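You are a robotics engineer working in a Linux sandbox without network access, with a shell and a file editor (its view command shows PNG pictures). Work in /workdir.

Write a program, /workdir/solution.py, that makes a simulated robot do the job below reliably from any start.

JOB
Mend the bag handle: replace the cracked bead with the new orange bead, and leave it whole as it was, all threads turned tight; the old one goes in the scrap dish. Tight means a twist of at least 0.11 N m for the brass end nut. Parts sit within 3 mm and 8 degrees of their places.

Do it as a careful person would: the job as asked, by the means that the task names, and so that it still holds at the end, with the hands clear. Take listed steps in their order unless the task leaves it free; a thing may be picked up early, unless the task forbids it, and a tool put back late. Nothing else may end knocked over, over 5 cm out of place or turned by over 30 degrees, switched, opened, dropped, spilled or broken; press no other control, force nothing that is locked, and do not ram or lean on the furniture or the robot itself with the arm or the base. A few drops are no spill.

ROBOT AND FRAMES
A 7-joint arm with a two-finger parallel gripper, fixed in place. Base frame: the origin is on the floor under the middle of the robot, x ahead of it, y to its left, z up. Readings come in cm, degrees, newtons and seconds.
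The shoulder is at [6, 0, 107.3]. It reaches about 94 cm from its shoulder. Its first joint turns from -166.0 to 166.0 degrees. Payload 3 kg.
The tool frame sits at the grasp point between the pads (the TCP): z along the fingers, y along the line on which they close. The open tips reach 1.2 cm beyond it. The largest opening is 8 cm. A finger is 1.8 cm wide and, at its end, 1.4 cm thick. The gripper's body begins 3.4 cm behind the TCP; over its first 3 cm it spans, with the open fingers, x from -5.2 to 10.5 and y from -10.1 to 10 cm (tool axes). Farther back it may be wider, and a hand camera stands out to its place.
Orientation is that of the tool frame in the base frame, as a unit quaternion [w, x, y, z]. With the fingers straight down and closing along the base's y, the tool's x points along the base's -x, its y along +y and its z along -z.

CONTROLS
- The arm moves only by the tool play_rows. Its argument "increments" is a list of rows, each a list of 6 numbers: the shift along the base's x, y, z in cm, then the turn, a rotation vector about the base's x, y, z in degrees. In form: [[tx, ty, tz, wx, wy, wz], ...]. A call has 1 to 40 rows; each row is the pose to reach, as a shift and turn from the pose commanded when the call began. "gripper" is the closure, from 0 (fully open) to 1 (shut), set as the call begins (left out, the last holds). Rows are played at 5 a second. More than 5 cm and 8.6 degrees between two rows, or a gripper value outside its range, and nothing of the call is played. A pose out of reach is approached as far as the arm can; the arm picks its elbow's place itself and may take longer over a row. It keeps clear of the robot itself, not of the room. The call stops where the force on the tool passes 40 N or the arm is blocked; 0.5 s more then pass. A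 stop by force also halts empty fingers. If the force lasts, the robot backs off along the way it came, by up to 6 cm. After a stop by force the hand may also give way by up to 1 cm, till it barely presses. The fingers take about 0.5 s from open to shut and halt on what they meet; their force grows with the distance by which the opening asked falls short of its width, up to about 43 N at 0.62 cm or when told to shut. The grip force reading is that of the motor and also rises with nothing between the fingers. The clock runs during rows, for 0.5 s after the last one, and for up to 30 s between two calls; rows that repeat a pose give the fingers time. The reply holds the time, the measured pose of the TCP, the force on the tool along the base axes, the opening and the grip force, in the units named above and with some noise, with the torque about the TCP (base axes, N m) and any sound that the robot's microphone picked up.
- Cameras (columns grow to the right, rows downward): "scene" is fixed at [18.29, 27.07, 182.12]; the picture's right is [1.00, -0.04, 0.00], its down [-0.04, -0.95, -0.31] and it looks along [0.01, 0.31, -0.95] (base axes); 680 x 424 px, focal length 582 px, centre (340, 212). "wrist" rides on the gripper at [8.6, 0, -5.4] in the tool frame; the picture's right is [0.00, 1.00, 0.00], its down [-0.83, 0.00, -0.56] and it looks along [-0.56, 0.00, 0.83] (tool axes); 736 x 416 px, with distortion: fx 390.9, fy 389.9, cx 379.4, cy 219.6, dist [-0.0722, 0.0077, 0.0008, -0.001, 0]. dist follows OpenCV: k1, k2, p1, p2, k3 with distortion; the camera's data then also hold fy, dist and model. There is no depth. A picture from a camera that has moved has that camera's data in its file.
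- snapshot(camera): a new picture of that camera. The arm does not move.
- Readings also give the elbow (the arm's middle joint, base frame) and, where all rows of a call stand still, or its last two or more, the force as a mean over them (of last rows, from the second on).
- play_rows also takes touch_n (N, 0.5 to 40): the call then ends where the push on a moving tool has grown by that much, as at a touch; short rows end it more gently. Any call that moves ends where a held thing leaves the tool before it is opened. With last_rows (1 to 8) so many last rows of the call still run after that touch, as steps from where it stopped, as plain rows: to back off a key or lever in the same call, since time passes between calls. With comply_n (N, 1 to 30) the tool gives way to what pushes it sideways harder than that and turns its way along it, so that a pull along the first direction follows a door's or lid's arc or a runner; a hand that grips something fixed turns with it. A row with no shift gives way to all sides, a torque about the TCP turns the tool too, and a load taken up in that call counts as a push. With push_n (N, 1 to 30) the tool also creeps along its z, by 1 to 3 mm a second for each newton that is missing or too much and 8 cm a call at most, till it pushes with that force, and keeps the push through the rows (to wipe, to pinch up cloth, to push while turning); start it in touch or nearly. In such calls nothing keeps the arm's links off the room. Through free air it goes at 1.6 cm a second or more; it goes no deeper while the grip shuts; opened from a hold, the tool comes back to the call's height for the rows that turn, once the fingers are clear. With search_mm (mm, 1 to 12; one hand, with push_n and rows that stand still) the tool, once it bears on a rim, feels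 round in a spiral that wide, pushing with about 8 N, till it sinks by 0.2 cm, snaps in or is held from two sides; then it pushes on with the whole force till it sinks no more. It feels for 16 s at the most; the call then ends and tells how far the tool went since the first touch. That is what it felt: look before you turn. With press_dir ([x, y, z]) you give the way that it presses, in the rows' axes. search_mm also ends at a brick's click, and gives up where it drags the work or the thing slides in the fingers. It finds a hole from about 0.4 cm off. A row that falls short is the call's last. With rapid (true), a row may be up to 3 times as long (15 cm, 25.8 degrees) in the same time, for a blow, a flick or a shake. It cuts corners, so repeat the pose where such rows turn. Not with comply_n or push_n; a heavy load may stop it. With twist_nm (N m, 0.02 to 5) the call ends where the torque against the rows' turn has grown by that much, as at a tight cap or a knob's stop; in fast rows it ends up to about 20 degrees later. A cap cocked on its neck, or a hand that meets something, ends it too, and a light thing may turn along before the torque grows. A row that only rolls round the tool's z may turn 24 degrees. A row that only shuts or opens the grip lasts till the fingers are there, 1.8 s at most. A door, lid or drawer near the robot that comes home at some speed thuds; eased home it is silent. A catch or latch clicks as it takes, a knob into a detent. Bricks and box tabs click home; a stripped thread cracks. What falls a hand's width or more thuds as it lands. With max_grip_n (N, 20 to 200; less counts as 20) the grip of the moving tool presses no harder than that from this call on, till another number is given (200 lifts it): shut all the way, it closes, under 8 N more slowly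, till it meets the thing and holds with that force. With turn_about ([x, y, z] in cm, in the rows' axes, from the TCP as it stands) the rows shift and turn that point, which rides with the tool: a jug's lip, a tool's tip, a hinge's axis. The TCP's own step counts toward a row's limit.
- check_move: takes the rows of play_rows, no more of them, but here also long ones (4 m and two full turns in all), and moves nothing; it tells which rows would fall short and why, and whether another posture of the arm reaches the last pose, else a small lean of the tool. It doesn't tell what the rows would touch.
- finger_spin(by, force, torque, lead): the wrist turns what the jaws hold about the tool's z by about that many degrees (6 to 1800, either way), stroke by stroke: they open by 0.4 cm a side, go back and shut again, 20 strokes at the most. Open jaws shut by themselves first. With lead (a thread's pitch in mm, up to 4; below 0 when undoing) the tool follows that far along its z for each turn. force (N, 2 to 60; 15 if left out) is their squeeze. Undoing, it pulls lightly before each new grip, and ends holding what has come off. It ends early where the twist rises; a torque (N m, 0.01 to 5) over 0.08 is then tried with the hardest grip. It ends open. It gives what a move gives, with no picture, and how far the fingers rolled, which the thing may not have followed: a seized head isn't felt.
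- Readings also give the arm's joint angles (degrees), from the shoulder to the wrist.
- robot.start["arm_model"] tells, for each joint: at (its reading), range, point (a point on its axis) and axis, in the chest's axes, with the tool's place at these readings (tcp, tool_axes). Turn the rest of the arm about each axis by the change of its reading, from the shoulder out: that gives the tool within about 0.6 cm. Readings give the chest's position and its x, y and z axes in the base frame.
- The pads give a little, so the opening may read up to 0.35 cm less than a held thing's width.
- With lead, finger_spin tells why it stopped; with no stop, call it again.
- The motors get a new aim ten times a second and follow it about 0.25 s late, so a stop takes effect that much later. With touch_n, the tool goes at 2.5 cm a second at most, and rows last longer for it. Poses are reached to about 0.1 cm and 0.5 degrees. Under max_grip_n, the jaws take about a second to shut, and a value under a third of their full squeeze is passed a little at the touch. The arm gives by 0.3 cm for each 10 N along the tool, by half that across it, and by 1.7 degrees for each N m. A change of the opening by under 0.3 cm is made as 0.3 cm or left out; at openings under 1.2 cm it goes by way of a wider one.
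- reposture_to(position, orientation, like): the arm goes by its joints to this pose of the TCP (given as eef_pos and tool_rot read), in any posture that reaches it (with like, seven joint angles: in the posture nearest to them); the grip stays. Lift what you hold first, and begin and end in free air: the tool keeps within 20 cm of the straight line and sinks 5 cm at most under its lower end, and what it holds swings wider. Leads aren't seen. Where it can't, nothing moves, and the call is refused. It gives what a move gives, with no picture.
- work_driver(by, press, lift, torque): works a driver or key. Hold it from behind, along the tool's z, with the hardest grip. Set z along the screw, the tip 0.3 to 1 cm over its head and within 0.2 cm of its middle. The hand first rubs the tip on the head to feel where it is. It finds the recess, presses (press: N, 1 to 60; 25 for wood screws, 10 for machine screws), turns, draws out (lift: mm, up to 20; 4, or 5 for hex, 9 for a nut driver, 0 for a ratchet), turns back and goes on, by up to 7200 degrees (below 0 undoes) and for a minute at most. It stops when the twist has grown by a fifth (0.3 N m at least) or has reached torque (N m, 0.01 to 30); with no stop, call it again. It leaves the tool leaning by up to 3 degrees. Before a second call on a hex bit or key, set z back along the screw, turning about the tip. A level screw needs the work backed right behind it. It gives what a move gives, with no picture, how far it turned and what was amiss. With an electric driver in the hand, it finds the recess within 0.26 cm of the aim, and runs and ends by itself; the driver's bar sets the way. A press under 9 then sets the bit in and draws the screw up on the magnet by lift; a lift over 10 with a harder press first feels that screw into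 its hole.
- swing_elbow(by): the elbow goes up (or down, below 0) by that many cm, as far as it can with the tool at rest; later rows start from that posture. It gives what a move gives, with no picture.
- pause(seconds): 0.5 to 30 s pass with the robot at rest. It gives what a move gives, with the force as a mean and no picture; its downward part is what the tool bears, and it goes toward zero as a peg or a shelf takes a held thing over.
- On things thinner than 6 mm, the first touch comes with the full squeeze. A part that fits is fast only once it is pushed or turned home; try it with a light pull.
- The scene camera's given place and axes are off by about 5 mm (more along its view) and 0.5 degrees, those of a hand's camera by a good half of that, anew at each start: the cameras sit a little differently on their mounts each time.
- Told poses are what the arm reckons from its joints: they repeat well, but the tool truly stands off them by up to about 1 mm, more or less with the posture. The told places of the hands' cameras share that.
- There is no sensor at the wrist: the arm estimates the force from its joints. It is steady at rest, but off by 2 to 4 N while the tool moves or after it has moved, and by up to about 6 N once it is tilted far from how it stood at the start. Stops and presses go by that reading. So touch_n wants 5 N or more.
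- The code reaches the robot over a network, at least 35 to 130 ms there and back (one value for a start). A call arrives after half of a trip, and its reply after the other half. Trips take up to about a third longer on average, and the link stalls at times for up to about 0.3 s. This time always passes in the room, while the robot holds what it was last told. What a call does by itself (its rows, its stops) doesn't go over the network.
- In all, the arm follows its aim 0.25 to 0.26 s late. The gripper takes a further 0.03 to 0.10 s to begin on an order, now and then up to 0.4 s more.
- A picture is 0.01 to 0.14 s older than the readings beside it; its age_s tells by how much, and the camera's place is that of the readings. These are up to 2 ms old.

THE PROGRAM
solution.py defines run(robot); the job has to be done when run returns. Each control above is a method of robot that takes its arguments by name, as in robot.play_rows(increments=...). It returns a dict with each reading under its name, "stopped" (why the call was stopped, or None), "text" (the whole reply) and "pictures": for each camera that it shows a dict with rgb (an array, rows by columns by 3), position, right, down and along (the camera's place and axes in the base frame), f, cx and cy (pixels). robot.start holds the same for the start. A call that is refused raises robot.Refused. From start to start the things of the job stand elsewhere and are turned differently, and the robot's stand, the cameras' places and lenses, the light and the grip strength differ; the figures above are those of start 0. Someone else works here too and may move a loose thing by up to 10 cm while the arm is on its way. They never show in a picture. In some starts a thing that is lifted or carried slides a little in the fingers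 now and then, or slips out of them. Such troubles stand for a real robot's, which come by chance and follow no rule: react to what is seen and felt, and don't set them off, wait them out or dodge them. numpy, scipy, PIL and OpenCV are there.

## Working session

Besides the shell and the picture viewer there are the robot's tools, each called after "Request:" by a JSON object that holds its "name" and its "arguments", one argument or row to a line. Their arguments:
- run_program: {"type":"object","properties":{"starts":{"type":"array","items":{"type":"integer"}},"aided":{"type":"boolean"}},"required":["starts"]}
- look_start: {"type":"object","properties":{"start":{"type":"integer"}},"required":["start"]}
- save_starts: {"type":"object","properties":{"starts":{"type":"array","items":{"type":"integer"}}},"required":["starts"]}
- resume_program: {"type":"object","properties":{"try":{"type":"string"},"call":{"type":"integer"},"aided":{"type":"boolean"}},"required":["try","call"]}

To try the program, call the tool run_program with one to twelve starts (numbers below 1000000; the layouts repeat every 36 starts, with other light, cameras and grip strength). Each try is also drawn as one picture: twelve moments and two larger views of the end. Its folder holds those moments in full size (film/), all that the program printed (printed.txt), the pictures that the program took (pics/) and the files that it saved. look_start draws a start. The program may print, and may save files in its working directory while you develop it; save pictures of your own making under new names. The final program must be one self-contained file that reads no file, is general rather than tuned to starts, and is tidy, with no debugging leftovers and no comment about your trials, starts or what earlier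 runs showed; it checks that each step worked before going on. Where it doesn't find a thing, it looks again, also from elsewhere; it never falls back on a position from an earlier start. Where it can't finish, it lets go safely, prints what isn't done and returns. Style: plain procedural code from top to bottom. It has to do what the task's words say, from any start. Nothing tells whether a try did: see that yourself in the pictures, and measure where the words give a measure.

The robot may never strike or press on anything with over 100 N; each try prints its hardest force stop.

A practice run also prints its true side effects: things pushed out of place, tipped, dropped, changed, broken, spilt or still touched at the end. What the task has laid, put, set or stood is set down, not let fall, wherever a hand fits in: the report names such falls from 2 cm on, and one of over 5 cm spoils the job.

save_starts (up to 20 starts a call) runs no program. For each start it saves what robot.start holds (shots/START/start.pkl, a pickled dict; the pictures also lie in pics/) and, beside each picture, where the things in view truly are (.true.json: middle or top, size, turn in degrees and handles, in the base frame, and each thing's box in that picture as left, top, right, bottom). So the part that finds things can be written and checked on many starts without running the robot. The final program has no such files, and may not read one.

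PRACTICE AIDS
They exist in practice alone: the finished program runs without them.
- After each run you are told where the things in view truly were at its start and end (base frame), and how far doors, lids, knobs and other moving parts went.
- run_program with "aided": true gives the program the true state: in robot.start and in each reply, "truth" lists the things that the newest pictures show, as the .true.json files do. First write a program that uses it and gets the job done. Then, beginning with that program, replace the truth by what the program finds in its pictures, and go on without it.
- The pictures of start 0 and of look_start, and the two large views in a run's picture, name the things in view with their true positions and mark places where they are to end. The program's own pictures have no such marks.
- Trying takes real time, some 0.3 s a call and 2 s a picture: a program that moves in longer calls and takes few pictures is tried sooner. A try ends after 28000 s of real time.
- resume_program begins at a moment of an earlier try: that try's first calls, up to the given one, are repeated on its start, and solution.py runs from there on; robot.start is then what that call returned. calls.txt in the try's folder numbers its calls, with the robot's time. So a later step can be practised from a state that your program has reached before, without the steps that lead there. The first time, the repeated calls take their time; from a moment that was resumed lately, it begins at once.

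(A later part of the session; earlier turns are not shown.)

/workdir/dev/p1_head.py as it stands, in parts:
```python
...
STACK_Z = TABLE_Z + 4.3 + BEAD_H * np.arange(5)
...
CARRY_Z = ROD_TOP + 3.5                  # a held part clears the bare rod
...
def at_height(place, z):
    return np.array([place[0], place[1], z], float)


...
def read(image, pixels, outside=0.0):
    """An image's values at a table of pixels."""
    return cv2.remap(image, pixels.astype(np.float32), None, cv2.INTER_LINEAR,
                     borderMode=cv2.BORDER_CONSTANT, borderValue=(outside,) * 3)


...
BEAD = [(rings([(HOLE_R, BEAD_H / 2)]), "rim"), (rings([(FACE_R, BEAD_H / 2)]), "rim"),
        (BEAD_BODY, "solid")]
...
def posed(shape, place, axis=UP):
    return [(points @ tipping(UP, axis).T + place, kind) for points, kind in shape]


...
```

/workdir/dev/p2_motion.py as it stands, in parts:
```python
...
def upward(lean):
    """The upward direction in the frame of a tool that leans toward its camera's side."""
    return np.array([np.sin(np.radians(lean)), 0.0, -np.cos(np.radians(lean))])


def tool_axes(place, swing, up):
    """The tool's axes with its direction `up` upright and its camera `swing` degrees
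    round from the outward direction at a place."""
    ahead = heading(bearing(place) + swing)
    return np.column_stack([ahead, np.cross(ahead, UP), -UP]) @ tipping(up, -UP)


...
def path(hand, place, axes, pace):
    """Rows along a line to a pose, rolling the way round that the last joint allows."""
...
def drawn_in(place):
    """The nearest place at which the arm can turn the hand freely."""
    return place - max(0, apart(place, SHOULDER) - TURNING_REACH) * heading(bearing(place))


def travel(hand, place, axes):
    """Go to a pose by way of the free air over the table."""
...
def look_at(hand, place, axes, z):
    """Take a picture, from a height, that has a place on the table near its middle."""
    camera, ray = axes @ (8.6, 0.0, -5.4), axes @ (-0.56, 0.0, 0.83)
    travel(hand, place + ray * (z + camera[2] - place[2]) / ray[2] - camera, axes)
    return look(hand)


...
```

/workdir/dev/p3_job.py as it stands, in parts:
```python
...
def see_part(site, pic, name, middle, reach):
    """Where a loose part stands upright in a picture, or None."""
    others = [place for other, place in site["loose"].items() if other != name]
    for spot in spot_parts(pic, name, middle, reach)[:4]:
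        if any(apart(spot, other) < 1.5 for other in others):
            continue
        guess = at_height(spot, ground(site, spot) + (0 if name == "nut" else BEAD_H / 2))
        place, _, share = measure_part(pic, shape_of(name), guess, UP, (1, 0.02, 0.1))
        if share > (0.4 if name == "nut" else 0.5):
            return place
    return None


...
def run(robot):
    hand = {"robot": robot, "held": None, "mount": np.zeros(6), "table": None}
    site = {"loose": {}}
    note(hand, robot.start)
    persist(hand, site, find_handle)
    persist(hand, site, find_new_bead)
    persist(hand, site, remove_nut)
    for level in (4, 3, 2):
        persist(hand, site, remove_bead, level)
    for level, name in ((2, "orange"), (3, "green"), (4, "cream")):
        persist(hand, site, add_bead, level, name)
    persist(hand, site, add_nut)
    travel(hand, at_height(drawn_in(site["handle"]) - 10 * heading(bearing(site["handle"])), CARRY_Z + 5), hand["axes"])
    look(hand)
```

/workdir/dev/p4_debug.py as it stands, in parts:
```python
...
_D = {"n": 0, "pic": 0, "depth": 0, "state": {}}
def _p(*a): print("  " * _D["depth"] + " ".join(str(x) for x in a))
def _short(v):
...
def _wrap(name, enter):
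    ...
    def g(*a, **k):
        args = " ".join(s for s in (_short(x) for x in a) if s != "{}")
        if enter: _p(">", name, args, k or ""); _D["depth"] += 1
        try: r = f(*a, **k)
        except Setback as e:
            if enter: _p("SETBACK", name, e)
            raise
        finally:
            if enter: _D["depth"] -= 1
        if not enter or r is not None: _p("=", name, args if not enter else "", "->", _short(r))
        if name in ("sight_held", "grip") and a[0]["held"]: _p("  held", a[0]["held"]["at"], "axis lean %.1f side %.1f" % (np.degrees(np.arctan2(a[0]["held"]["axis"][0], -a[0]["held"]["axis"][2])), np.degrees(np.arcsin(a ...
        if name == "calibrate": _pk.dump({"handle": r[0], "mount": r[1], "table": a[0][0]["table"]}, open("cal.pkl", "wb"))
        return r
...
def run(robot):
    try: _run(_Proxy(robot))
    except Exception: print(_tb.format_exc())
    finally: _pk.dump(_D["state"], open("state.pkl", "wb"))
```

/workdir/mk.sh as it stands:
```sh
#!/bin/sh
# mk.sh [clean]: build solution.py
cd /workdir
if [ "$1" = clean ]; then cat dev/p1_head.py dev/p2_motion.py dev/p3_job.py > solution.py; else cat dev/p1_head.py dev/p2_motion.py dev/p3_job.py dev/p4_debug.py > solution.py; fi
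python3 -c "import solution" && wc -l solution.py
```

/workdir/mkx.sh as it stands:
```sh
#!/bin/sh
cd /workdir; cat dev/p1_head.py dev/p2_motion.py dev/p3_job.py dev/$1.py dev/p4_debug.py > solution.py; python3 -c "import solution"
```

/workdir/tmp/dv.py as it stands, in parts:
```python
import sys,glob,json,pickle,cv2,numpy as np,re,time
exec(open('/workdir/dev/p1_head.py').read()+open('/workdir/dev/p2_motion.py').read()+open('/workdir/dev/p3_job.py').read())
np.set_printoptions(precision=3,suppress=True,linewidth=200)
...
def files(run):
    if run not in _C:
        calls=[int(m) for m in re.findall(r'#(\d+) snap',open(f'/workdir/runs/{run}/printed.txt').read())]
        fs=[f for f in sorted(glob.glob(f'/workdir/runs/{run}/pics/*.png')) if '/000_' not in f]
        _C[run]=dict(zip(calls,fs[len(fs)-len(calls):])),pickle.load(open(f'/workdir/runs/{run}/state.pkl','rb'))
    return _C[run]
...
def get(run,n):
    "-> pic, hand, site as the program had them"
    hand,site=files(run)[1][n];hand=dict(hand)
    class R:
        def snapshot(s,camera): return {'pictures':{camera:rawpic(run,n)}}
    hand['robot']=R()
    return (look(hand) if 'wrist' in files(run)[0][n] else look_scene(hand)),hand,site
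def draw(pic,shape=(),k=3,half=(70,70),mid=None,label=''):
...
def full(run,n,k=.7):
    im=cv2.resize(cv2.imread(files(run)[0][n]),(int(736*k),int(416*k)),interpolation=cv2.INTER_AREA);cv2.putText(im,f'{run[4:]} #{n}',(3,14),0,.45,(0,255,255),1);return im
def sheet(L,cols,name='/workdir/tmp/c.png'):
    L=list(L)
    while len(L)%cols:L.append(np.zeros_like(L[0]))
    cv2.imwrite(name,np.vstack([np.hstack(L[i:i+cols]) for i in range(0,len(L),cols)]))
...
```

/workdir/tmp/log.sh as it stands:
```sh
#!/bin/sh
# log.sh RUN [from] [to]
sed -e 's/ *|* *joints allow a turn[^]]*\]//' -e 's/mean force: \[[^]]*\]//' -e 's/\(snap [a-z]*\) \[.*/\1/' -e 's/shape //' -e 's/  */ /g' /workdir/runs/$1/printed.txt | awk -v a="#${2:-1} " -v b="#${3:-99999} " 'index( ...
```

Request:
{"name": "run_program", "arguments": {
  "starts": [0,1,2,4,29,9],
  "aided": true
}}

```text
start 0: the program ran to its end; ended at 612 s after 188 calls; force stops 0; side effects: none; picture: runs/022_start0/film.png
truly, at the start (base frame, cm): cream bead middle [40.5, 65.0, 78.3], turned 0.0 degrees; green bead middle [40.5, 65.0, 80.5], turned 0.0 degrees; orange bead middle [8.0, 58.5, 75.6], turned 0.0 degrees; green bead middle [40.5, 65.0, 84.9], turned 0.0 degrees; cream bead middle [40.5, 65.0, 87.1], turned 0.0 degrees; brass end nut middle [40.5, 65.0, 89.8], turned 0.0 degrees; cracked bead middle [40.5, 65.0, 82.7], turned 0.0 degrees; scrap dish top [7.5, 72.5, 74.5], turned 0.0 degrees
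truly, at the end (base frame, cm): cream bead middle [40.5, 65.0, 78.3], turned 0.0 degrees; green bead middle [40.5, 65.0, 80.5], turned 0.0 degrees; orange bead middle [40.5, 65.0, 82.7], turned -11.0 degrees; green bead middle [40.5, 65.0, 84.9], turned -9.0 degrees; cream bead middle [40.5, 65.0, 87.1], turned 8.0 degrees; handle rod middle [40.5, 65.0, 81.7], turned 0.0 degrees; brass end nut middle [40.5, 65.0, 89.8], turned -128.0 degrees; cracked bead middle [6.9, 72.0, 75.6], turned 25.0 degrees; scrap dish top [7.5, 72.5, 74.5], turned 0.0 degrees; bead tray middle [12.5, 57.5, 74.5], turned 0.0 degrees; scrap dish middle [7.5, 72.5, 75.3], turned 0.0 degrees; repair slip middle [49.5, 88.0, 74.0], turned 7.0 degrees
 the tool got joints allow a turn about the tool's z of: [140.0, -230.0] | stopped in row 5: the force on the tool changed by as much as was asked; the commanded pose now lies on the row's line, as far along as the tool got
    #179 play_r 1 {'max_grip_n': 200} t456 [40.43 65.05 90.11] F [-1.8 -2.2  1.1] gap 1.87 q [67 44 -7 78  6 58 -3]  mean force: [-1.84, -2.21, 1.07] | joints allow a turn about the tool's z of: [140.0, -230.0]
    #180 finger  {'force': 15, 'by': 1800, 'lead': 0.8, 'torque': 0.18} t515 [40.4  64.97 89.73] F [-0.5 -0.1 -0.9] gap 3.0 q [ 69  44  -9  79   7  57 118]  mean force: [-0.43, -0.19, -0.92] | fingers rolled: 1020.0 | strokes: 7
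    #181 swing_  {'by': 20} t516 [40.4  64.97 89.73] F [-0.4 -0.2 -0.9] gap 3.0 q [ 69  44  -9  79   7  57 118]  out of reach, approached as far as the arm can: row 1
    #182 finger  {'force': 15, 'by': 1800, 'lead': 0.8, 'torque': 0.18} t585 [40.4  65.03 89.46] F [-1.1 -1.2  0.2] gap 3.1 q [ 65  45  -3  78   3  58 110]  mean force: [-1.05, -1.11, 0.2] | fingers rolled: 1070.0 | strokes: 7
    #183 swing_  {'by': 20} t586 [40.4  65.03 89.47] F [-1.1 -1.2  0.2] gap 3.1 q [ 65  45  -3  78   3  58 110]  out of reach, approached as far as the arm can: row 1
    #184 finger  {'force': 15, 'by': 1800, 'lead': 0.8, 'torque': 0.18} t608 [40.41 65.04 89.44] F [-0.8 -0.9  0.2] gap 3.12 q [54 45 10 78 -9 58 38] STOP the twist at the wrist rose to the torque asked for mean force: [-0.72, -0.97, 0.21] | fingers rolled: 85.0 | strokes: 3 | stopped: the twist at the wrist rose to the torque asked for
    #185 play_r 2 {'gripper': 0.5} t609 [40.42 65.04 89.44] F [-0.7 -0.9  0.2] gap 4.01 q [54 45 10 78 -9 58 38]  mean force: [-0.75, -0.93, 0.22] | joints allow a turn about the tool's z of: [90.0, -260.0]
    #186 play_r 3  t610 [40.39 65.04 92.62] F [ 0.1 -1.4 -0.2] gap 4.01 q [54 43 11 77 -8 61 38]  joints allow a turn about the tool's z of: [90.0, -260.0]
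#187 play_r 5  t612 [35.41 55.69 97.63] F [ 0.  -1.8  0.8] gap 4.01 q [ 50  20  13 106  -6  54  37]  joints allow a turn about the tool's z of: [90.0, -270.0]
#188 snap wrist [('cream b', [40.5, 65.0, 78.3], 0), ('green b', [40.5, 65.0, 80.5], 0), ('orange ', [40.5, 65.0, 82.7], 0), ('green b', [40.5, 65.0, 84.9], 0), ('cream b', [40.5, 65.0, 87.1], 0), ('handle ', [40.5, 65.0, 81.7], 0), ('brass e', [40.5, 65.0, 89.8], 0), ('scrap d', [7.5, 72.5, 74.5], None), ('bead tr', [12.5, 57.5, 74.5], 0), ('scrap d', [7.5, 72.5, 75.3], 0), ('repair ', [49.5, 88.0, 74.0], 0)]

start 1: the program ran to its end; ended at 608 s after 188 calls; force stops 0; side effects: none; picture: runs/022_start1/film.png
truly, at the start (base frame, cm): cream bead middle [35.5, 60.0, 78.3], turned 0.0 degrees; green bead middle [35.5, 60.0, 80.5], turned 0.0 degrees; orange bead middle [3.0, 53.5, 75.6], turned 0.0 degrees; green bead middle [35.5, 60.0, 84.9], turned 0.0 degrees; cream bead middle [35.5, 60.0, 87.1], turned 0.0 degrees; handle rod middle [35.5, 60.0, 81.7], turned 0.0 degrees; brass end nut middle [35.5, 60.0, 89.8], turned 0.0 degrees; cracked bead middle [35.5, 60.0, 82.7], turned 0.0 degrees; scrap dish top [15.5, 65.4, 74.5], turned -5.0 degrees; bead tray middle [7.5, 52.5, 74.5], turned 0.0 degrees
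truly, at the end (base frame, cm): cream bead middle [35.5, 60.0, 78.3], turned 0.0 degrees; green bead middle [35.5, 60.0, 80.5], turned 0.0 degrees; orange bead middle [35.5, 60.0, 82.7], turned -12.0 degrees; green bead middle [35.5, 60.0, 84.9], turned -3.0 degrees; cream bead middle [35.5, 60.0, 87.1], turned -3.0 degrees; handle rod middle [35.5, 60.0, 81.7], turned 0.0 degrees; brass end nut middle [35.5, 60.0, 89.8], turned -135.0 degrees; cracked bead middle [14.8, 64.8, 75.6], turned 36.0 degrees; scrap dish top [15.5, 65.4, 74.5], turned -5.0 degrees; scrap dish middle [15.5, 65.4, 75.3], turned -5.0 degrees; bead tray middle [7.5, 52.5, 74.5], turned 0.0 degrees; repair slip middle [44.5, 83.0, 74.0], turned 7.0 degrees
 {'touch_n': 6} t439 [35.49 60.01 90.12] F [-1.7 -0.6 -0.6] gap 1.9 q [ 51  33  14  99 -10  50   6]  joints allow a turn about the tool's z of: [150.0, -240.0]
    #179 play_r 1 {'max_grip_n': 200} t441 [35.49 60.02 90.12] F [-2.4 -3.3  0.1] gap 1.86 q [ 51  33  14  99 -10  50   6]  mean force: [-2.36, -2.78, 0.12] | joints allow a turn about the tool's z of: [150.0, -240.0]
    #180 finger  {'force': 15, 'by': 1800, 'lead': 0.8, 'torque': 0.18} t501 [35.46 60.06 89.94] F [ 0.4  0.7 -1.4] gap 3.1 q [ 87  35 -26  99  20  50 118]  mean force: [0.18, 1.06, -1.2] | fingers rolled: 1030.0 | strokes: 7
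    #181 swing_  {'by': 20} t502 [35.46 60.06 89.94] F [ 0.2  0.7 -1.3] gap 3.1 q [ 87  35 -26  99  20  50 118]  out of reach, approached as far as the arm can: row 1
    #182 finger  {'force': 15, 'by': 1800, 'lead': 0.8, 'torque': 0.18} t570 [35.52 60.   89.68] F [ 0.3 -0.3 -0.4] gap 3.1 q [ 88  36 -28 100  22  50 119]  mean force: [0.35, -0.42, -0.47] | fingers rolled: 1080.0 | strokes: 7
    #183 swing_  {'by': 20} t571 [35.52 60.   89.68] F [ 0.4 -0.2 -0.4] gap 3.1 q [ 88  36 -28 100  22  50 119]  out of reach, approached as far as the arm can: row 1
    #184 finger  {'force': 15, 'by': 1800, 'lead': 0.8, 'torque': 0.18} t604 [35.51 60.   89.69] F [-0.5  1.2  0.2] gap 3.06 q [ 52  32  13 100  -8  47 -37] STOP the twist at the wrist rose to the torque asked for mean force: [-0.49, 1.15, 0.19] | fingers rolled: 175.0 | strokes: 4 | stopped: the twist at the wrist rose to the torque asked for
    #185 play_r 2 {'gripper': 0.5} t605 [35.51 60.   89.68] F [-0.5  1.2  0.1] gap 3.95 q [ 52  32  13 100  -8  47 -37]  mean force: [-0.5, 1.15, 0.17] | joints allow a turn about the tool's z of: [190.0, -190.0]
    #186 play_r 3  t606 [35.5  60.   92.63] F [-0.2  0.4 -1.1] gap 3.95 q [ 52  30  13 100  -8  50 -37]  joints allow a turn about the tool's z of: [190.0, -190.0]
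#187 play_r 5  t608 [31.11 50.97 97.57] F [ 0.6  1.1 -2.3] gap 3.95 q [ 48  10  16 122  -2  48 -40]  joints allow a turn about the tool's z of: [160.0, -170.0]
#188 snap wrist [('cream b', [35.5, 60.0, 78.3], 0), ('green b', [35.5, 60.0, 80.5], 0), ('orange ', [35.5, 60.0, 82.7], 0), ('green b', [35.5, 60.0, 84.9], 0), ('cream b', [35.5, 60.0, 87.1], 0), ('handle ', [35.5, 60.0, 81.7], 0), ('brass e', [35.5, 60.0, 89.8], 0), ('cracked', [14.8, 64.8, 75.6], 0), ('scrap d', [15.5, 65.4, 74.5], None), ('scrap d', [15.5, 65.4, 75.3], 0), ('bead tr', [7.5, 52.5, 74.5], 0), ('repair ', [44.5, 83.0, 74.0], 0)]

start 2: the program ran to its end; ended at 641 s after 196 calls; force stops 0; side effects: none; picture: runs/022_start2/film.png
truly, at the start (base frame, cm): cream bead middle [35.5, 60.0, 78.3], turned 0.0 degrees; green bead middle [35.5, 60.0, 80.5], turned 0.0 degrees; orange bead middle [3.0, 53.5, 75.6], turned 0.0 degrees; green bead middle [35.5, 60.0, 84.9], turned 0.0 degrees; cream bead middle [35.5, 60.0, 87.1], turned 0.0 degrees; handle rod middle [35.5, 60.0, 81.7], turned 0.0 degrees; brass end nut middle [35.5, 60.0, 89.8], turned 0.0 degrees; cracked bead middle [35.5, 60.0, 82.7], turned 0.0 degrees; scrap dish top [26.7, 49.9, 74.5], turned -135.0 degrees; bead tray middle [7.5, 52.5, 74.5], turned 0.0 degrees
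truly, at the end (base frame, cm): cream bead middle [35.5, 60.0, 78.3], turned 0.0 degrees; green bead middle [35.5, 60.0, 80.5], turned 0.0 degrees; orange bead middle [35.4, 60.0, 82.7], turned -13.0 degrees; green bead middle [35.5, 60.0, 84.9], turned -1.0 degrees; cream bead middle [35.5, 60.0, 87.1], turned -7.0 degrees; handle rod middle [35.5, 60.0, 81.7], turned 0.0 degrees; brass end nut middle [35.5, 60.0, 89.8], turned 134.0 degrees; cracked bead middle [26.6, 49.9, 75.6], turned -58.0 degrees; scrap dish top [26.7, 49.9, 74.5], turned -135.0 degrees; scrap dish middle [26.7, 49.9, 75.3], turned -135.0 degrees; bead tray middle [7.5, 52.5, 74.5], turned 0.0 degrees; repair slip middle [44.5, 83.0, 74.0], turned 7.0 degrees
.0, -240.0] | stopped in row 4: the force on the tool changed by as much as was asked; the commanded pose now lies on the row's line, as far along as the tool got
    #187 play_r 1 {'max_grip_n': 200} t482 [35.52 60.07 90.14] F [ 0.2 -0.1  2.1] gap 1.87 q [57 32  7 99 -5 49  3]  mean force: [0.21, 0.41, 2.19] | joints allow a turn about the tool's z of: [150.0, -240.0]
    #188 finger  {'force': 15, 'by': 1800, 'lead': 0.8, 'torque': 0.18} t542 [35.49 59.99 89.94] F [-0.9 -0.7  2.5] gap 3.01 q [ 87  35 -27  99  20  50 119]  mean force: [-0.72, -0.76, 2.22] | fingers rolled: 1030.0 | strokes: 7
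    #189 swing_  {'by': 20} t543 [35.49 59.99 89.95] F [-0.8 -0.7  2.5] gap 3.01 q [ 87  35 -27  99  20  50 119]  out of reach, approached as far as the arm can: row 1
    #190 finger  {'force': 15, 'by': 1800, 'lead': 0.8, 'torque': 0.18} t612 [35.45 60.01 89.74] F [ 0.4 -0.2  1.4] gap 3.11 q [ 70  32  -6 100   4  47 119]  mean force: [0.39, -0.66, 1.28] | fingers rolled: 1070.0 | strokes: 7
    #191 swing_  {'by': 20} t613 [35.45 60.01 89.74] F [ 0.4 -0.2  1.5] gap 3.11 q [ 70  32  -6 100   4  47 119]  out of reach, approached as far as the arm can: row 1
    #192 finger  {'force': 15, 'by': 1800, 'lead': 0.8, 'torque': 0.18} t636 [35.46 59.98 89.73] F [ 0.5 -0.5  1.8] gap 3.11 q [ 49  33  17 100 -12  48   6] STOP the twist at the wrist rose to the torque asked for mean force: [0.48, -0.55, 1.85] | fingers rolled: 101.0 | strokes: 3 | stopped: the twist at the wrist rose to the torque asked for
    #193 play_r 2 {'gripper': 0.5} t638 [35.46 59.98 89.73] F [ 0.4 -0.4  1.8] gap 4.01 q [ 49  33  17 100 -12  48   6]  mean force: [0.46, -0.51, 1.87] | joints allow a turn about the tool's z of: [150.0, -240.0]
    #194 play_r 3  t639 [35.43 59.99 92.55] F [-0.9 -0.7  1. ] gap 4.01 q [ 48  30  18  99 -12  51   6]  joints allow a turn about the tool's z of: [150.0, -240.0]
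#195 play_r 5  t640 [31.03 50.92 97.68] F [-0.5 -1.8  1.9] gap 4.01 q [ 44  10  21 122  -5  48   2]  joints allow a turn about the tool's z of: [120.0, -240.0]
#196 snap wrist [('cream b', [35.5, 60.0, 78.3], 0), ('green b', [35.5, 60.0, 80.5], 0), ('orange ', [35.4, 60.0, 82.7], 0), ('green b', [35.5, 60.0, 84.9], 0), ('cream b', [35.5, 60.0, 87.1], 0), ('handle ', [35.5, 60.0, 81.7], 0), ('brass e', [35.5, 60.0, 89.8], 0), ('cracked', [26.6, 49.9, 75.6], 0), ('scrap d', [26.7, 49.9, 74.5], None), ('scrap d', [26.7, 49.9, 75.3], 0), ('bead tr', [7.5, 52.5, 74.5], 0), ('repair ', [44.5, 83.0, 74.0], 0)]

start 4: the program ran to its end; ended at 631 s after 190 calls; force stops 0; side effects: none; picture: runs/022_start4/film.png
truly, at the start (base frame, cm): cream bead middle [60.5, 17.3, 78.3], turned -45.0 degrees; green bead middle [60.5, 17.3, 80.5], turned -45.0 degrees; orange bead middle [32.9, 35.7, 75.6], turned -45.0 degrees; green bead middle [60.5, 17.3, 84.9], turned -45.0 degrees; cream bead middle [60.5, 17.3, 87.1], turned -45.0 degrees; handle rod middle [60.5, 17.3, 81.7], turned -45.0 degrees; brass end nut middle [60.5, 17.3, 89.8], turned -45.0 degrees; cracked bead middle [60.5, 17.3, 82.7], turned -45.0 degrees; scrap dish top [42.4, 46.0, 74.5], turned -45.0 degrees; scrap dish middle [42.4, 46.0, 75.3], turned -45.0 degrees; bead tray middle [35.4, 31.8, 74.5], turned -45.0 degrees; bag handle leaflet middle [53.1, 65.6, 87.3], turned -56.0 degrees
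truly, at the end (base frame, cm): cream bead middle [60.5, 17.3, 78.3], turned -45.0 degrees; green bead middle [60.5, 17.3, 80.5], turned -45.0 degrees; orange bead middle [60.5, 17.3, 82.7], turned -53.0 degrees; green bead middle [60.4, 17.3, 84.9], turned -37.0 degrees; cream bead middle [60.4, 17.3, 87.1], turned -54.0 degrees; handle rod middle [60.5, 17.3, 81.7], turned -45.0 degrees; brass end nut middle [60.5, 17.3, 89.8], turned 111.0 degrees; cracked bead middle [41.7, 46.0, 75.6], turned -10.0 degrees; scrap dish top [42.5, 46.0, 74.5], turned -45.0 degrees; bead tray middle [35.4, 31.8, 74.5], turned -45.0 degrees; scrap dish middle [42.5, 46.0, 75.3], turned -45.0 degrees; repair slip middle [83.1, 27.2, 74.0], turned -38.0 degrees
oints allow a turn about the tool's z of: [160.0, -200.0] | stopped in row 5: the force on the tool changed by as much as was asked; the commanded pose now lies on the row's line, as far along as the tool got
    #181 play_r 1 {'max_grip_n': 200} t472 [60.34 17.32 90.09] F [ 1.   1.5 -0.1] gap 1.87 q [ 72  30 -56 121  35  46 -23]  mean force: [1.06, 1.54, -0.09] | joints allow a turn about the tool's z of: [160.0, -200.0]
    #182 finger  {'force': 15, 'by': 1800, 'lead': 0.8, 'torque': 0.18} t532 [60.43 17.34 89.94] F [ 0.4  1.2 -1.6] gap 3.01 q [ 71  30 -55 120  34  47 119]  mean force: [0.46, 1.45, -1.22] | fingers rolled: 1040.0 | strokes: 7
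    #183 swing_  {'by': 20} t533 [60.43 17.34 89.94] F [ 0.5  1.1 -1.4] gap 3.01 q [ 71  30 -55 120  34  47 119]  out of reach, approached as far as the arm can: row 1
    #184 finger  {'force': 15, 'by': 1800, 'lead': 0.8, 'torque': 0.18} t604 [60.42 17.35 89.75] F [0.4 1.9 0.2] gap 3.11 q [ 54  23 -37 122  20  42 119]  mean force: [0.26, 1.81, 0.21] | fingers rolled: 1070.0 | strokes: 7
    #185 swing_  {'by': 20} t605 [60.42 17.35 89.75] F [0.5 1.7 0.1] gap 3.11 q [ 54  22 -37 122  20  42 119]  out of reach, approached as far as the arm can: row 1
    #186 finger  {'force': 15, 'by': 1800, 'lead': 0.8, 'torque': 0.18} t627 [60.39 17.38 89.71] F [1.2 1.7 0. ] gap 3.11 q [ 32  19 -15 122   6  40  15] STOP the twist at the wrist rose to the torque asked for mean force: [1.16, 1.48, -0.23] | fingers rolled: 64.0 | strokes: 3 | stopped: the twist at the wrist rose to the torque asked for
    #187 play_r 2 {'gripper': 0.5} t628 [60.39 17.38 89.71] F [1.3 1.6 0. ] gap 4.01 q [ 32  19 -15 122   6  40  15]  mean force: [1.25, 1.6, -0.09] | joints allow a turn about the tool's z of: [140.0, -260.0]
    #188 play_r 3  t629 [60.38 17.35 92.61] F [ 1.   2.  -0.2] gap 4.01 q [ 32  15 -15 122   5  44  16]  joints allow a turn about the tool's z of: [130.0, -230.0]
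#189 play_r 5  t631 [50.79 14.2  97.55] F [0.7 2.5 0.3] gap 4.01 q [ 33  -6 -16 140  -3  46  21]  joints allow a turn about the tool's z of: [100.0, -230.0]
#190 snap wrist [('cream b', [60.5, 17.3, 78.3], 0), ('green b', [60.5, 17.3, 80.5], 0), ('orange ', [60.5, 17.3, 82.7], 0), ('green b', [60.4, 17.3, 84.9], 0), ('cream b', [60.4, 17.3, 87.1], 0), ('handle ', [60.5, 17.3, 81.7], 0), ('brass e', [60.5, 17.3, 89.8], 0), ('scrap d', [42.5, 46.0, 74.5], None), ('bead tr', [35.4, 31.8, 74.5], 0), ('scrap d', [42.5, 46.0, 75.3], 0), ('repair ', [83.1, 27.2, 74.0], 0)]

start 29: the program ran to its end; ended at 407 s after 159 calls; force stops 0; side effects: none; picture: runs/022_start29/film.png
truly, at the start (base frame, cm): cream bead middle [45.5, 70.0, 78.3], turned 0.0 degrees; green bead middle [45.5, 70.0, 80.5], turned 0.0 degrees; orange bead middle [13.0, 63.5, 75.6], turned 0.0 degrees; green bead middle [45.5, 70.0, 84.9], turned 0.0 degrees; cream bead middle [45.5, 70.0, 87.1], turned 0.0 degrees; handle rod middle [45.5, 70.0, 81.7], turned 0.0 degrees; brass end nut middle [45.5, 70.0, 89.8], turned 0.0 degrees; cracked bead middle [45.5, 70.0, 82.7], turned 0.0 degrees; scrap dish top [34.7, 73.3, 74.5], turned 85.0 degrees; bead tray middle [17.5, 62.5, 74.5], turned 0.0 degrees
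truly, at the end (base frame, cm): cream bead middle [45.5, 70.0, 78.3], turned 0.0 degrees; green bead middle [45.5, 70.0, 80.5], turned 0.0 degrees; orange bead middle [45.5, 70.0, 82.7], turned 0.0 degrees; green bead middle [17.6, 65.0, 75.6], turned 10.0 degrees; cream bead middle [22.5, 60.2, 75.6], turned 34.0 degrees; handle rod middle [45.5, 70.0, 81.7], turned 0.0 degrees; brass end nut middle [22.3, 64.9, 76.1], turned -22.0 degrees; cracked bead middle [34.2, 72.9, 75.6], turned 23.0 degrees; scrap dish top [34.7, 73.4, 74.5], turned 85.0 degrees; bead tray middle [17.5, 62.5, 74.5], turned 0.0 degrees; scrap dish middle [34.7, 73.4, 75.3], turned 85.0 degrees; bag handle leaflet middle [15.4, 94.1, 87.3], turned -8.0 degrees
_part shape [17.54 64.84 75.6 ] [0. 0. 1.] [1, 0.02, 0.10] -> [[17.49 64.87 75.6 ], [ 0. -0.  1.], 0.57]
      = spot_parts cracked [34.22 72.65 75.6 ] 2 -> [[34.22 72.65 75.5 ]]
      = measure_part shape [34.22 72.65 75.6 ] [0. 0. 1.] [1, 0.02, 0.10] -> [[34.24 72.57 75.6 ], [-0.  0.  1.], 0.48]
      = take_stock [17.54 64.84 75.6 ] -> {'nut', 'green', 'cream', 'tray'}
    = find_part  -> [17.49 64.87 75.6 ]
    > roomiest [[[17.31 64.77 76.24], R(30,45.0)], [[17.29 64.82 76.24], R(15,45.0)], [[17.34 64.72 76.24], R(45,45.0)], [[17.28 64.87 76.24], R(-0,45.0)], [[17.39 64.69 76.24], R(60,45.0)], [[17.29 64.93 76.24], R(-15,45.0)]] 3.40 arr(337, 4) 
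      #156 check every row is in reach
    = roomiest  -> [[17.34 64.72 76.24], R(45,45.0)]
    #157 play_r 4  t405 [17.32 64.71 92.62] F [-1.1  1.3  2. ] gap 3.39 q [ 77  22   4 117 -88  26 -66]  joints allow a turn about the tool's z of: [180.0, -140.0]
    #158 play_r 7  t407 [17.35 64.76 80.81] F [-1.2  1.4  3.8] gap 3.39 q [  78   37    4  110 -104   27  -49]  joints allow a turn about the tool's z of: [170.0, -160.0]
    #159 snap wrist [('orange ', [45.5, 70.0, 82.7], 0), ('green b', [17.6, 65.0, 75.6], 0), ('cream b', [22.5, 60.2, 75.6], 0), ('brass e', [22.3, 64.9, 76.1], 0), ('cracked', [34.2, 72.9, 75.6], 0), ('bead tr', [17.5, 62.5, 74.5], 0), ('scrap d', [34.7, 73.4, 75.3], 0), ('bag han', [15.4, 94.1, 87.3], 0)]
    = spot_parts green [17.49 64.87 75.6 ] 1.50 -> [[17.49 64.87 75.5 ]]
    = measure_part shape [17.49 64.87 75.6 ] [0. 0. 1.] [1, 0.02, 0.10] -> [[17.52 64.85 75.59], [ 0. -0.  1.], 0.42]
    SETBACK pick_up the green part is no longer where it was
  SETBACK add_bead the green part is no longer where it was
Traceback (most recent call last):
  File "solution.py", line 1062, in run
    try: _run(_Proxy(robot))
         ~~~~^^^^^^^^^^^^^^^
  File "solution.py", line 998, in run
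    persist(hand, site, add_bead, level, name)
    ~~~~~~~^^^^^^^^^^^^^^^^^^^^^^^^^^^^^^^^^^^
  File "solution.py", line 981, in persist
    return step(hand, site, *details)
  File "solution.py", line 1023, in g
    try: r = f(*a, **k)
             ~^^^^^^^^^
  File "solution.py", line 964, in add_bead
    pick_up(hand, site, name)
    ~~~~~~~^^^^^^^^^^^^^^^^^^
  File "solution.py", line 1023, in g
    try: r = f(*a, **k)
             ~^^^^^^^^^
  File "solution.py", line 769, in pick_up
    raise Setback(f"the {name} part is no longer where it was")
<run_path>.Setback: the green part is no longer where it was

start 9: the program ran to its end; ended at 667 s after 199 calls; force stops 0; side effects: none; picture: runs/022_start9/film.png
truly, at the start (base frame, cm): cream bead middle [45.5, 65.0, 78.3], turned 0.0 degrees; green bead middle [45.5, 65.0, 80.5], turned 0.0 degrees; orange bead middle [13.0, 58.5, 75.6], turned 0.0 degrees; green bead middle [45.5, 65.0, 84.9], turned 0.0 degrees; cream bead middle [45.5, 65.0, 87.1], turned 0.0 degrees; handle rod middle [45.5, 65.0, 81.7], turned 0.0 degrees; brass end nut middle [45.5, 65.0, 89.8], turned 0.0 degrees; cracked bead middle [45.5, 65.0, 82.7], turned 0.0 degrees; scrap dish top [12.5, 72.5, 74.5], turned 0.0 degrees; bead tray middle [17.5, 57.5, 74.5], turned 0.0 degrees; scrap dish middle [12.5, 72.5, 75.3], turned 0.0 degrees
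truly, at the end (base frame, cm): cream bead middle [45.5, 65.0, 78.3], turned -4.0 degrees; green bead middle [45.5, 65.0, 80.5], turned -4.0 degrees; orange bead middle [45.5, 65.0, 82.7], turned -23.0 degrees; green bead middle [45.5, 65.0, 84.9], turned 71.0 degrees; cream bead middle [45.5, 65.0, 87.1], turned -13.0 degrees; handle rod middle [45.5, 65.0, 81.7], turned 0.0 degrees; cracked bead middle [12.0, 72.1, 75.6], turned 43.0 degrees; scrap dish top [12.5, 72.5, 74.5], turned 0.0 degrees; bead tray middle [17.5, 57.5, 74.5], turned 0.0 degrees; scrap dish middle [12.5, 72.5, 75.3], turned 0.0 degrees; repair slip middle [54.5, 88.0, 74.0], turned 7.0 degrees
[58 49  1 68 -1 62  0]  joints allow a turn about the tool's z of: [130.0, -220.0]
      #189 play_r 5 {'touch_n': 6} t510 [45.5  64.96 90.19] F [ 0.4 -0.9 -0.1] gap 1.89 q [59 50 -1 68  1 63  0]  joints allow a turn about the tool's z of: [130.0, -220.0]
    #190 play_r 1 {'max_grip_n': 200} t511 [45.49 64.95 90.19] F [ 0.5 -0.6 -0.5] gap 1.89 q [59 50 -1 68  1 63  0]  mean force: [0.48, -0.68, -0.33] | joints allow a turn about the tool's z of: [130.0, -220.0]
    #191 finger  {'force': 15, 'by': 1800, 'lead': 0.8, 'torque': 0.18} t570 [45.46 64.99 89.99] F [-0.4  0.   0.3] gap 3.11 q [ 63  50  -7  69   6  62 108]  mean force: [-0.46, -0.07, 0.14] | fingers rolled: 1010.0 | strokes: 7
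    #192 swing_  {'by': 20} t571 [45.46 64.99 89.99] F [-0.4 -0.2  0.2] gap 3.11 q [ 63  50  -7  69   6  62 108]  out of reach, approached as far as the arm can: row 1
    #193 finger  {'force': 15, 'by': 1800, 'lead': 0.8, 'torque': 0.18} t640 [45.52 64.92 89.77] F [ 0.3 -1.6 -1.1] gap 3.11 q [ 62  50  -5  69   4  61 110]  mean force: [0.33, -1.54, -0.9] | fingers rolled: 1080.0 | strokes: 7
    #194 swing_  {'by': 20} t640 [45.52 64.92 89.78] F [ 0.3 -1.6 -1. ] gap 3.11 q [ 62  50  -5  69   4  61 110]  out of reach, approached as far as the arm can: row 1
    #195 finger  {'force': 15, 'by': 1800, 'lead': 0.8, 'torque': 0.18} t662 [45.48 64.94 89.79] F [-0.2  0.3  0. ] gap 3.11 q [53 50  9 69 -8 61 35] STOP the twist at the wrist rose to the torque asked for mean force: [-0.1, 0.32, -0.04] | fingers rolled: 85.0 | strokes: 3 | stopped: the twist at the wrist rose to the torque asked for
    #196 play_r 2 {'gripper': 0.5} t663 [45.48 64.94 89.79] F [-0.2  0.2 -0.1] gap 4.01 q [53 50  9 69 -8 61 35]  mean force: [-0.11, 0.28, -0.04] | joints allow a turn about the tool's z of: [90.0, -260.0]
    #197 play_r 3  t665 [45.46 64.96 92.62] F [-1.6  0.  -0.5] gap 4.01 q [53 48  9 69 -8 64 35]  joints allow a turn about the tool's z of: [90.0, -260.0]
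#198 play_r 6  t666 [38.69 53.78 97.55] F [-1.5  0.6 -0.1] gap 4.01 q [ 49  20  11 108  -5  53  35]  joints allow a turn about the tool's z of: [90.0, -270.0]
#199 snap wrist [('cream b', [45.5, 65.0, 78.3], 0), ('green b', [45.5, 65.0, 80.5], 0), ('orange ', [45.5, 65.0, 82.7], 0), ('green b', [45.5, 65.0, 84.9], 0), ('cream b', [45.5, 65.0, 87.1], 0), ('handle ', [45.5, 65.0, 81.7], 0), ('scrap d', [12.5, 72.5, 74.5], None), ('bead tr', [17.5, 57.5, 74.5], 0), ('scrap d', [12.5, 72.5, 75.3], 0), ('repair ', [54.5, 88.0, 74.0], 0)]
```

```bash
cd /workdir && python3 - <<'E'
p='dev/p4_debug.py'; s=open(p).read()
s=s.replace('''def _p(*a): print("  " * _D["depth"] + " ".join(str(x) for x in a))''','''_L = []
def _p(*a): _L.append("  " * _D["depth"] + " ".join(str(x) for x in a))''')
s=s.replace('''    finally: _pk.dump(_D["state"], open("state.pkl", "wb"))''','''    finally: _pk.dump(_D["state"], open("state.pkl", "wb")); open("log.txt", "w").write("\\n".join(_L))''')
s=s.replace('''except Exception: print(_tb.format_exc())''','''except Exception: _p(_tb.format_exc()); print(_tb.format_exc()[-300:])''')
s=s.replace('''            if enter: _p("SETBACK", name, e)''','''            if enter: _p("SETBACK", name, e)
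            if enter and _D["depth"] == 1: print("#%d" % _D["n"], end=" ")''')
open(p,'w').write(s)
E
for d in runs/0[12]*; do [ -f $d/printed.txt ] && cp $d/printed.txt $d/log.txt; done
sed -i 's/printed.txt/log.txt/' tmp/log.sh tmp/dv.py
grep -c . runs/022_start9/log.txt; grep -h -E "SETBACK|Trying" runs/022_start*/log.txt | sort | uniq -c; python3 tmp/dv.py 022_start9 199; cp tmp/c.png tmp/g0.png; python3 - <<'E'
import sys; sys.path.insert(0,'/workdir/tmp')
from dv import *
pic,hand,site=get('022_start29',159)
sheet([full('022_start29',159,1),cv2.resize(draw(pic,posed(BEAD,np.array([17.52,64.85,75.59])),4,(92,52)),(736,416)),full('022_start9',199,1),full('022_start29',155,1)],2)
E
```

```text
418
      5     SETBACK pick_up the green part is no longer where it was
      5   SETBACK add_bead the green part is no longer where it was
      4 Trying again: the green part is no longer where it was.
```

View /workdir/tmp/c.png

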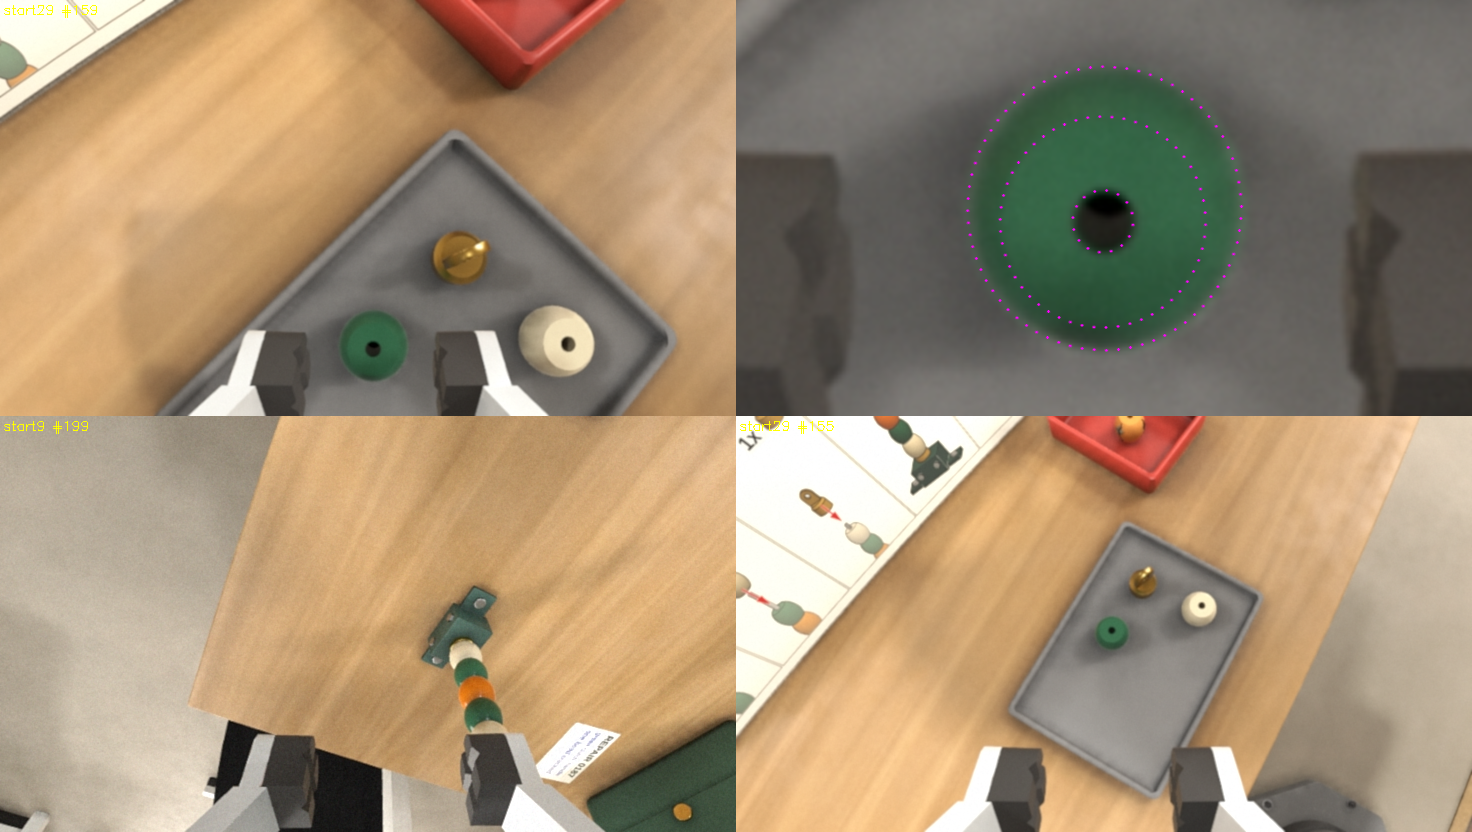

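```bash
cd /workdir && sed -i 's/if share > (0.4 if name == "nut" else 0.5):/if share > 0.33:/' dev/p3_job.py && python3 - <<'E'
p='/workdir/dev/p3_job.py'; s=open(p).read()
a=s.index('    travel(hand, at_height(drawn_in(site["handle"]) - 10')
s=s[:a]+'''    look_at(hand, at_height(site["handle"], STACK_Z[2]), tool_axes(site["handle"], -180, upward(0)), CARRY_Z + 6)
'''
open(p,'w').write(s)
E
./mk.sh
```

```text
1065 solution.py
```

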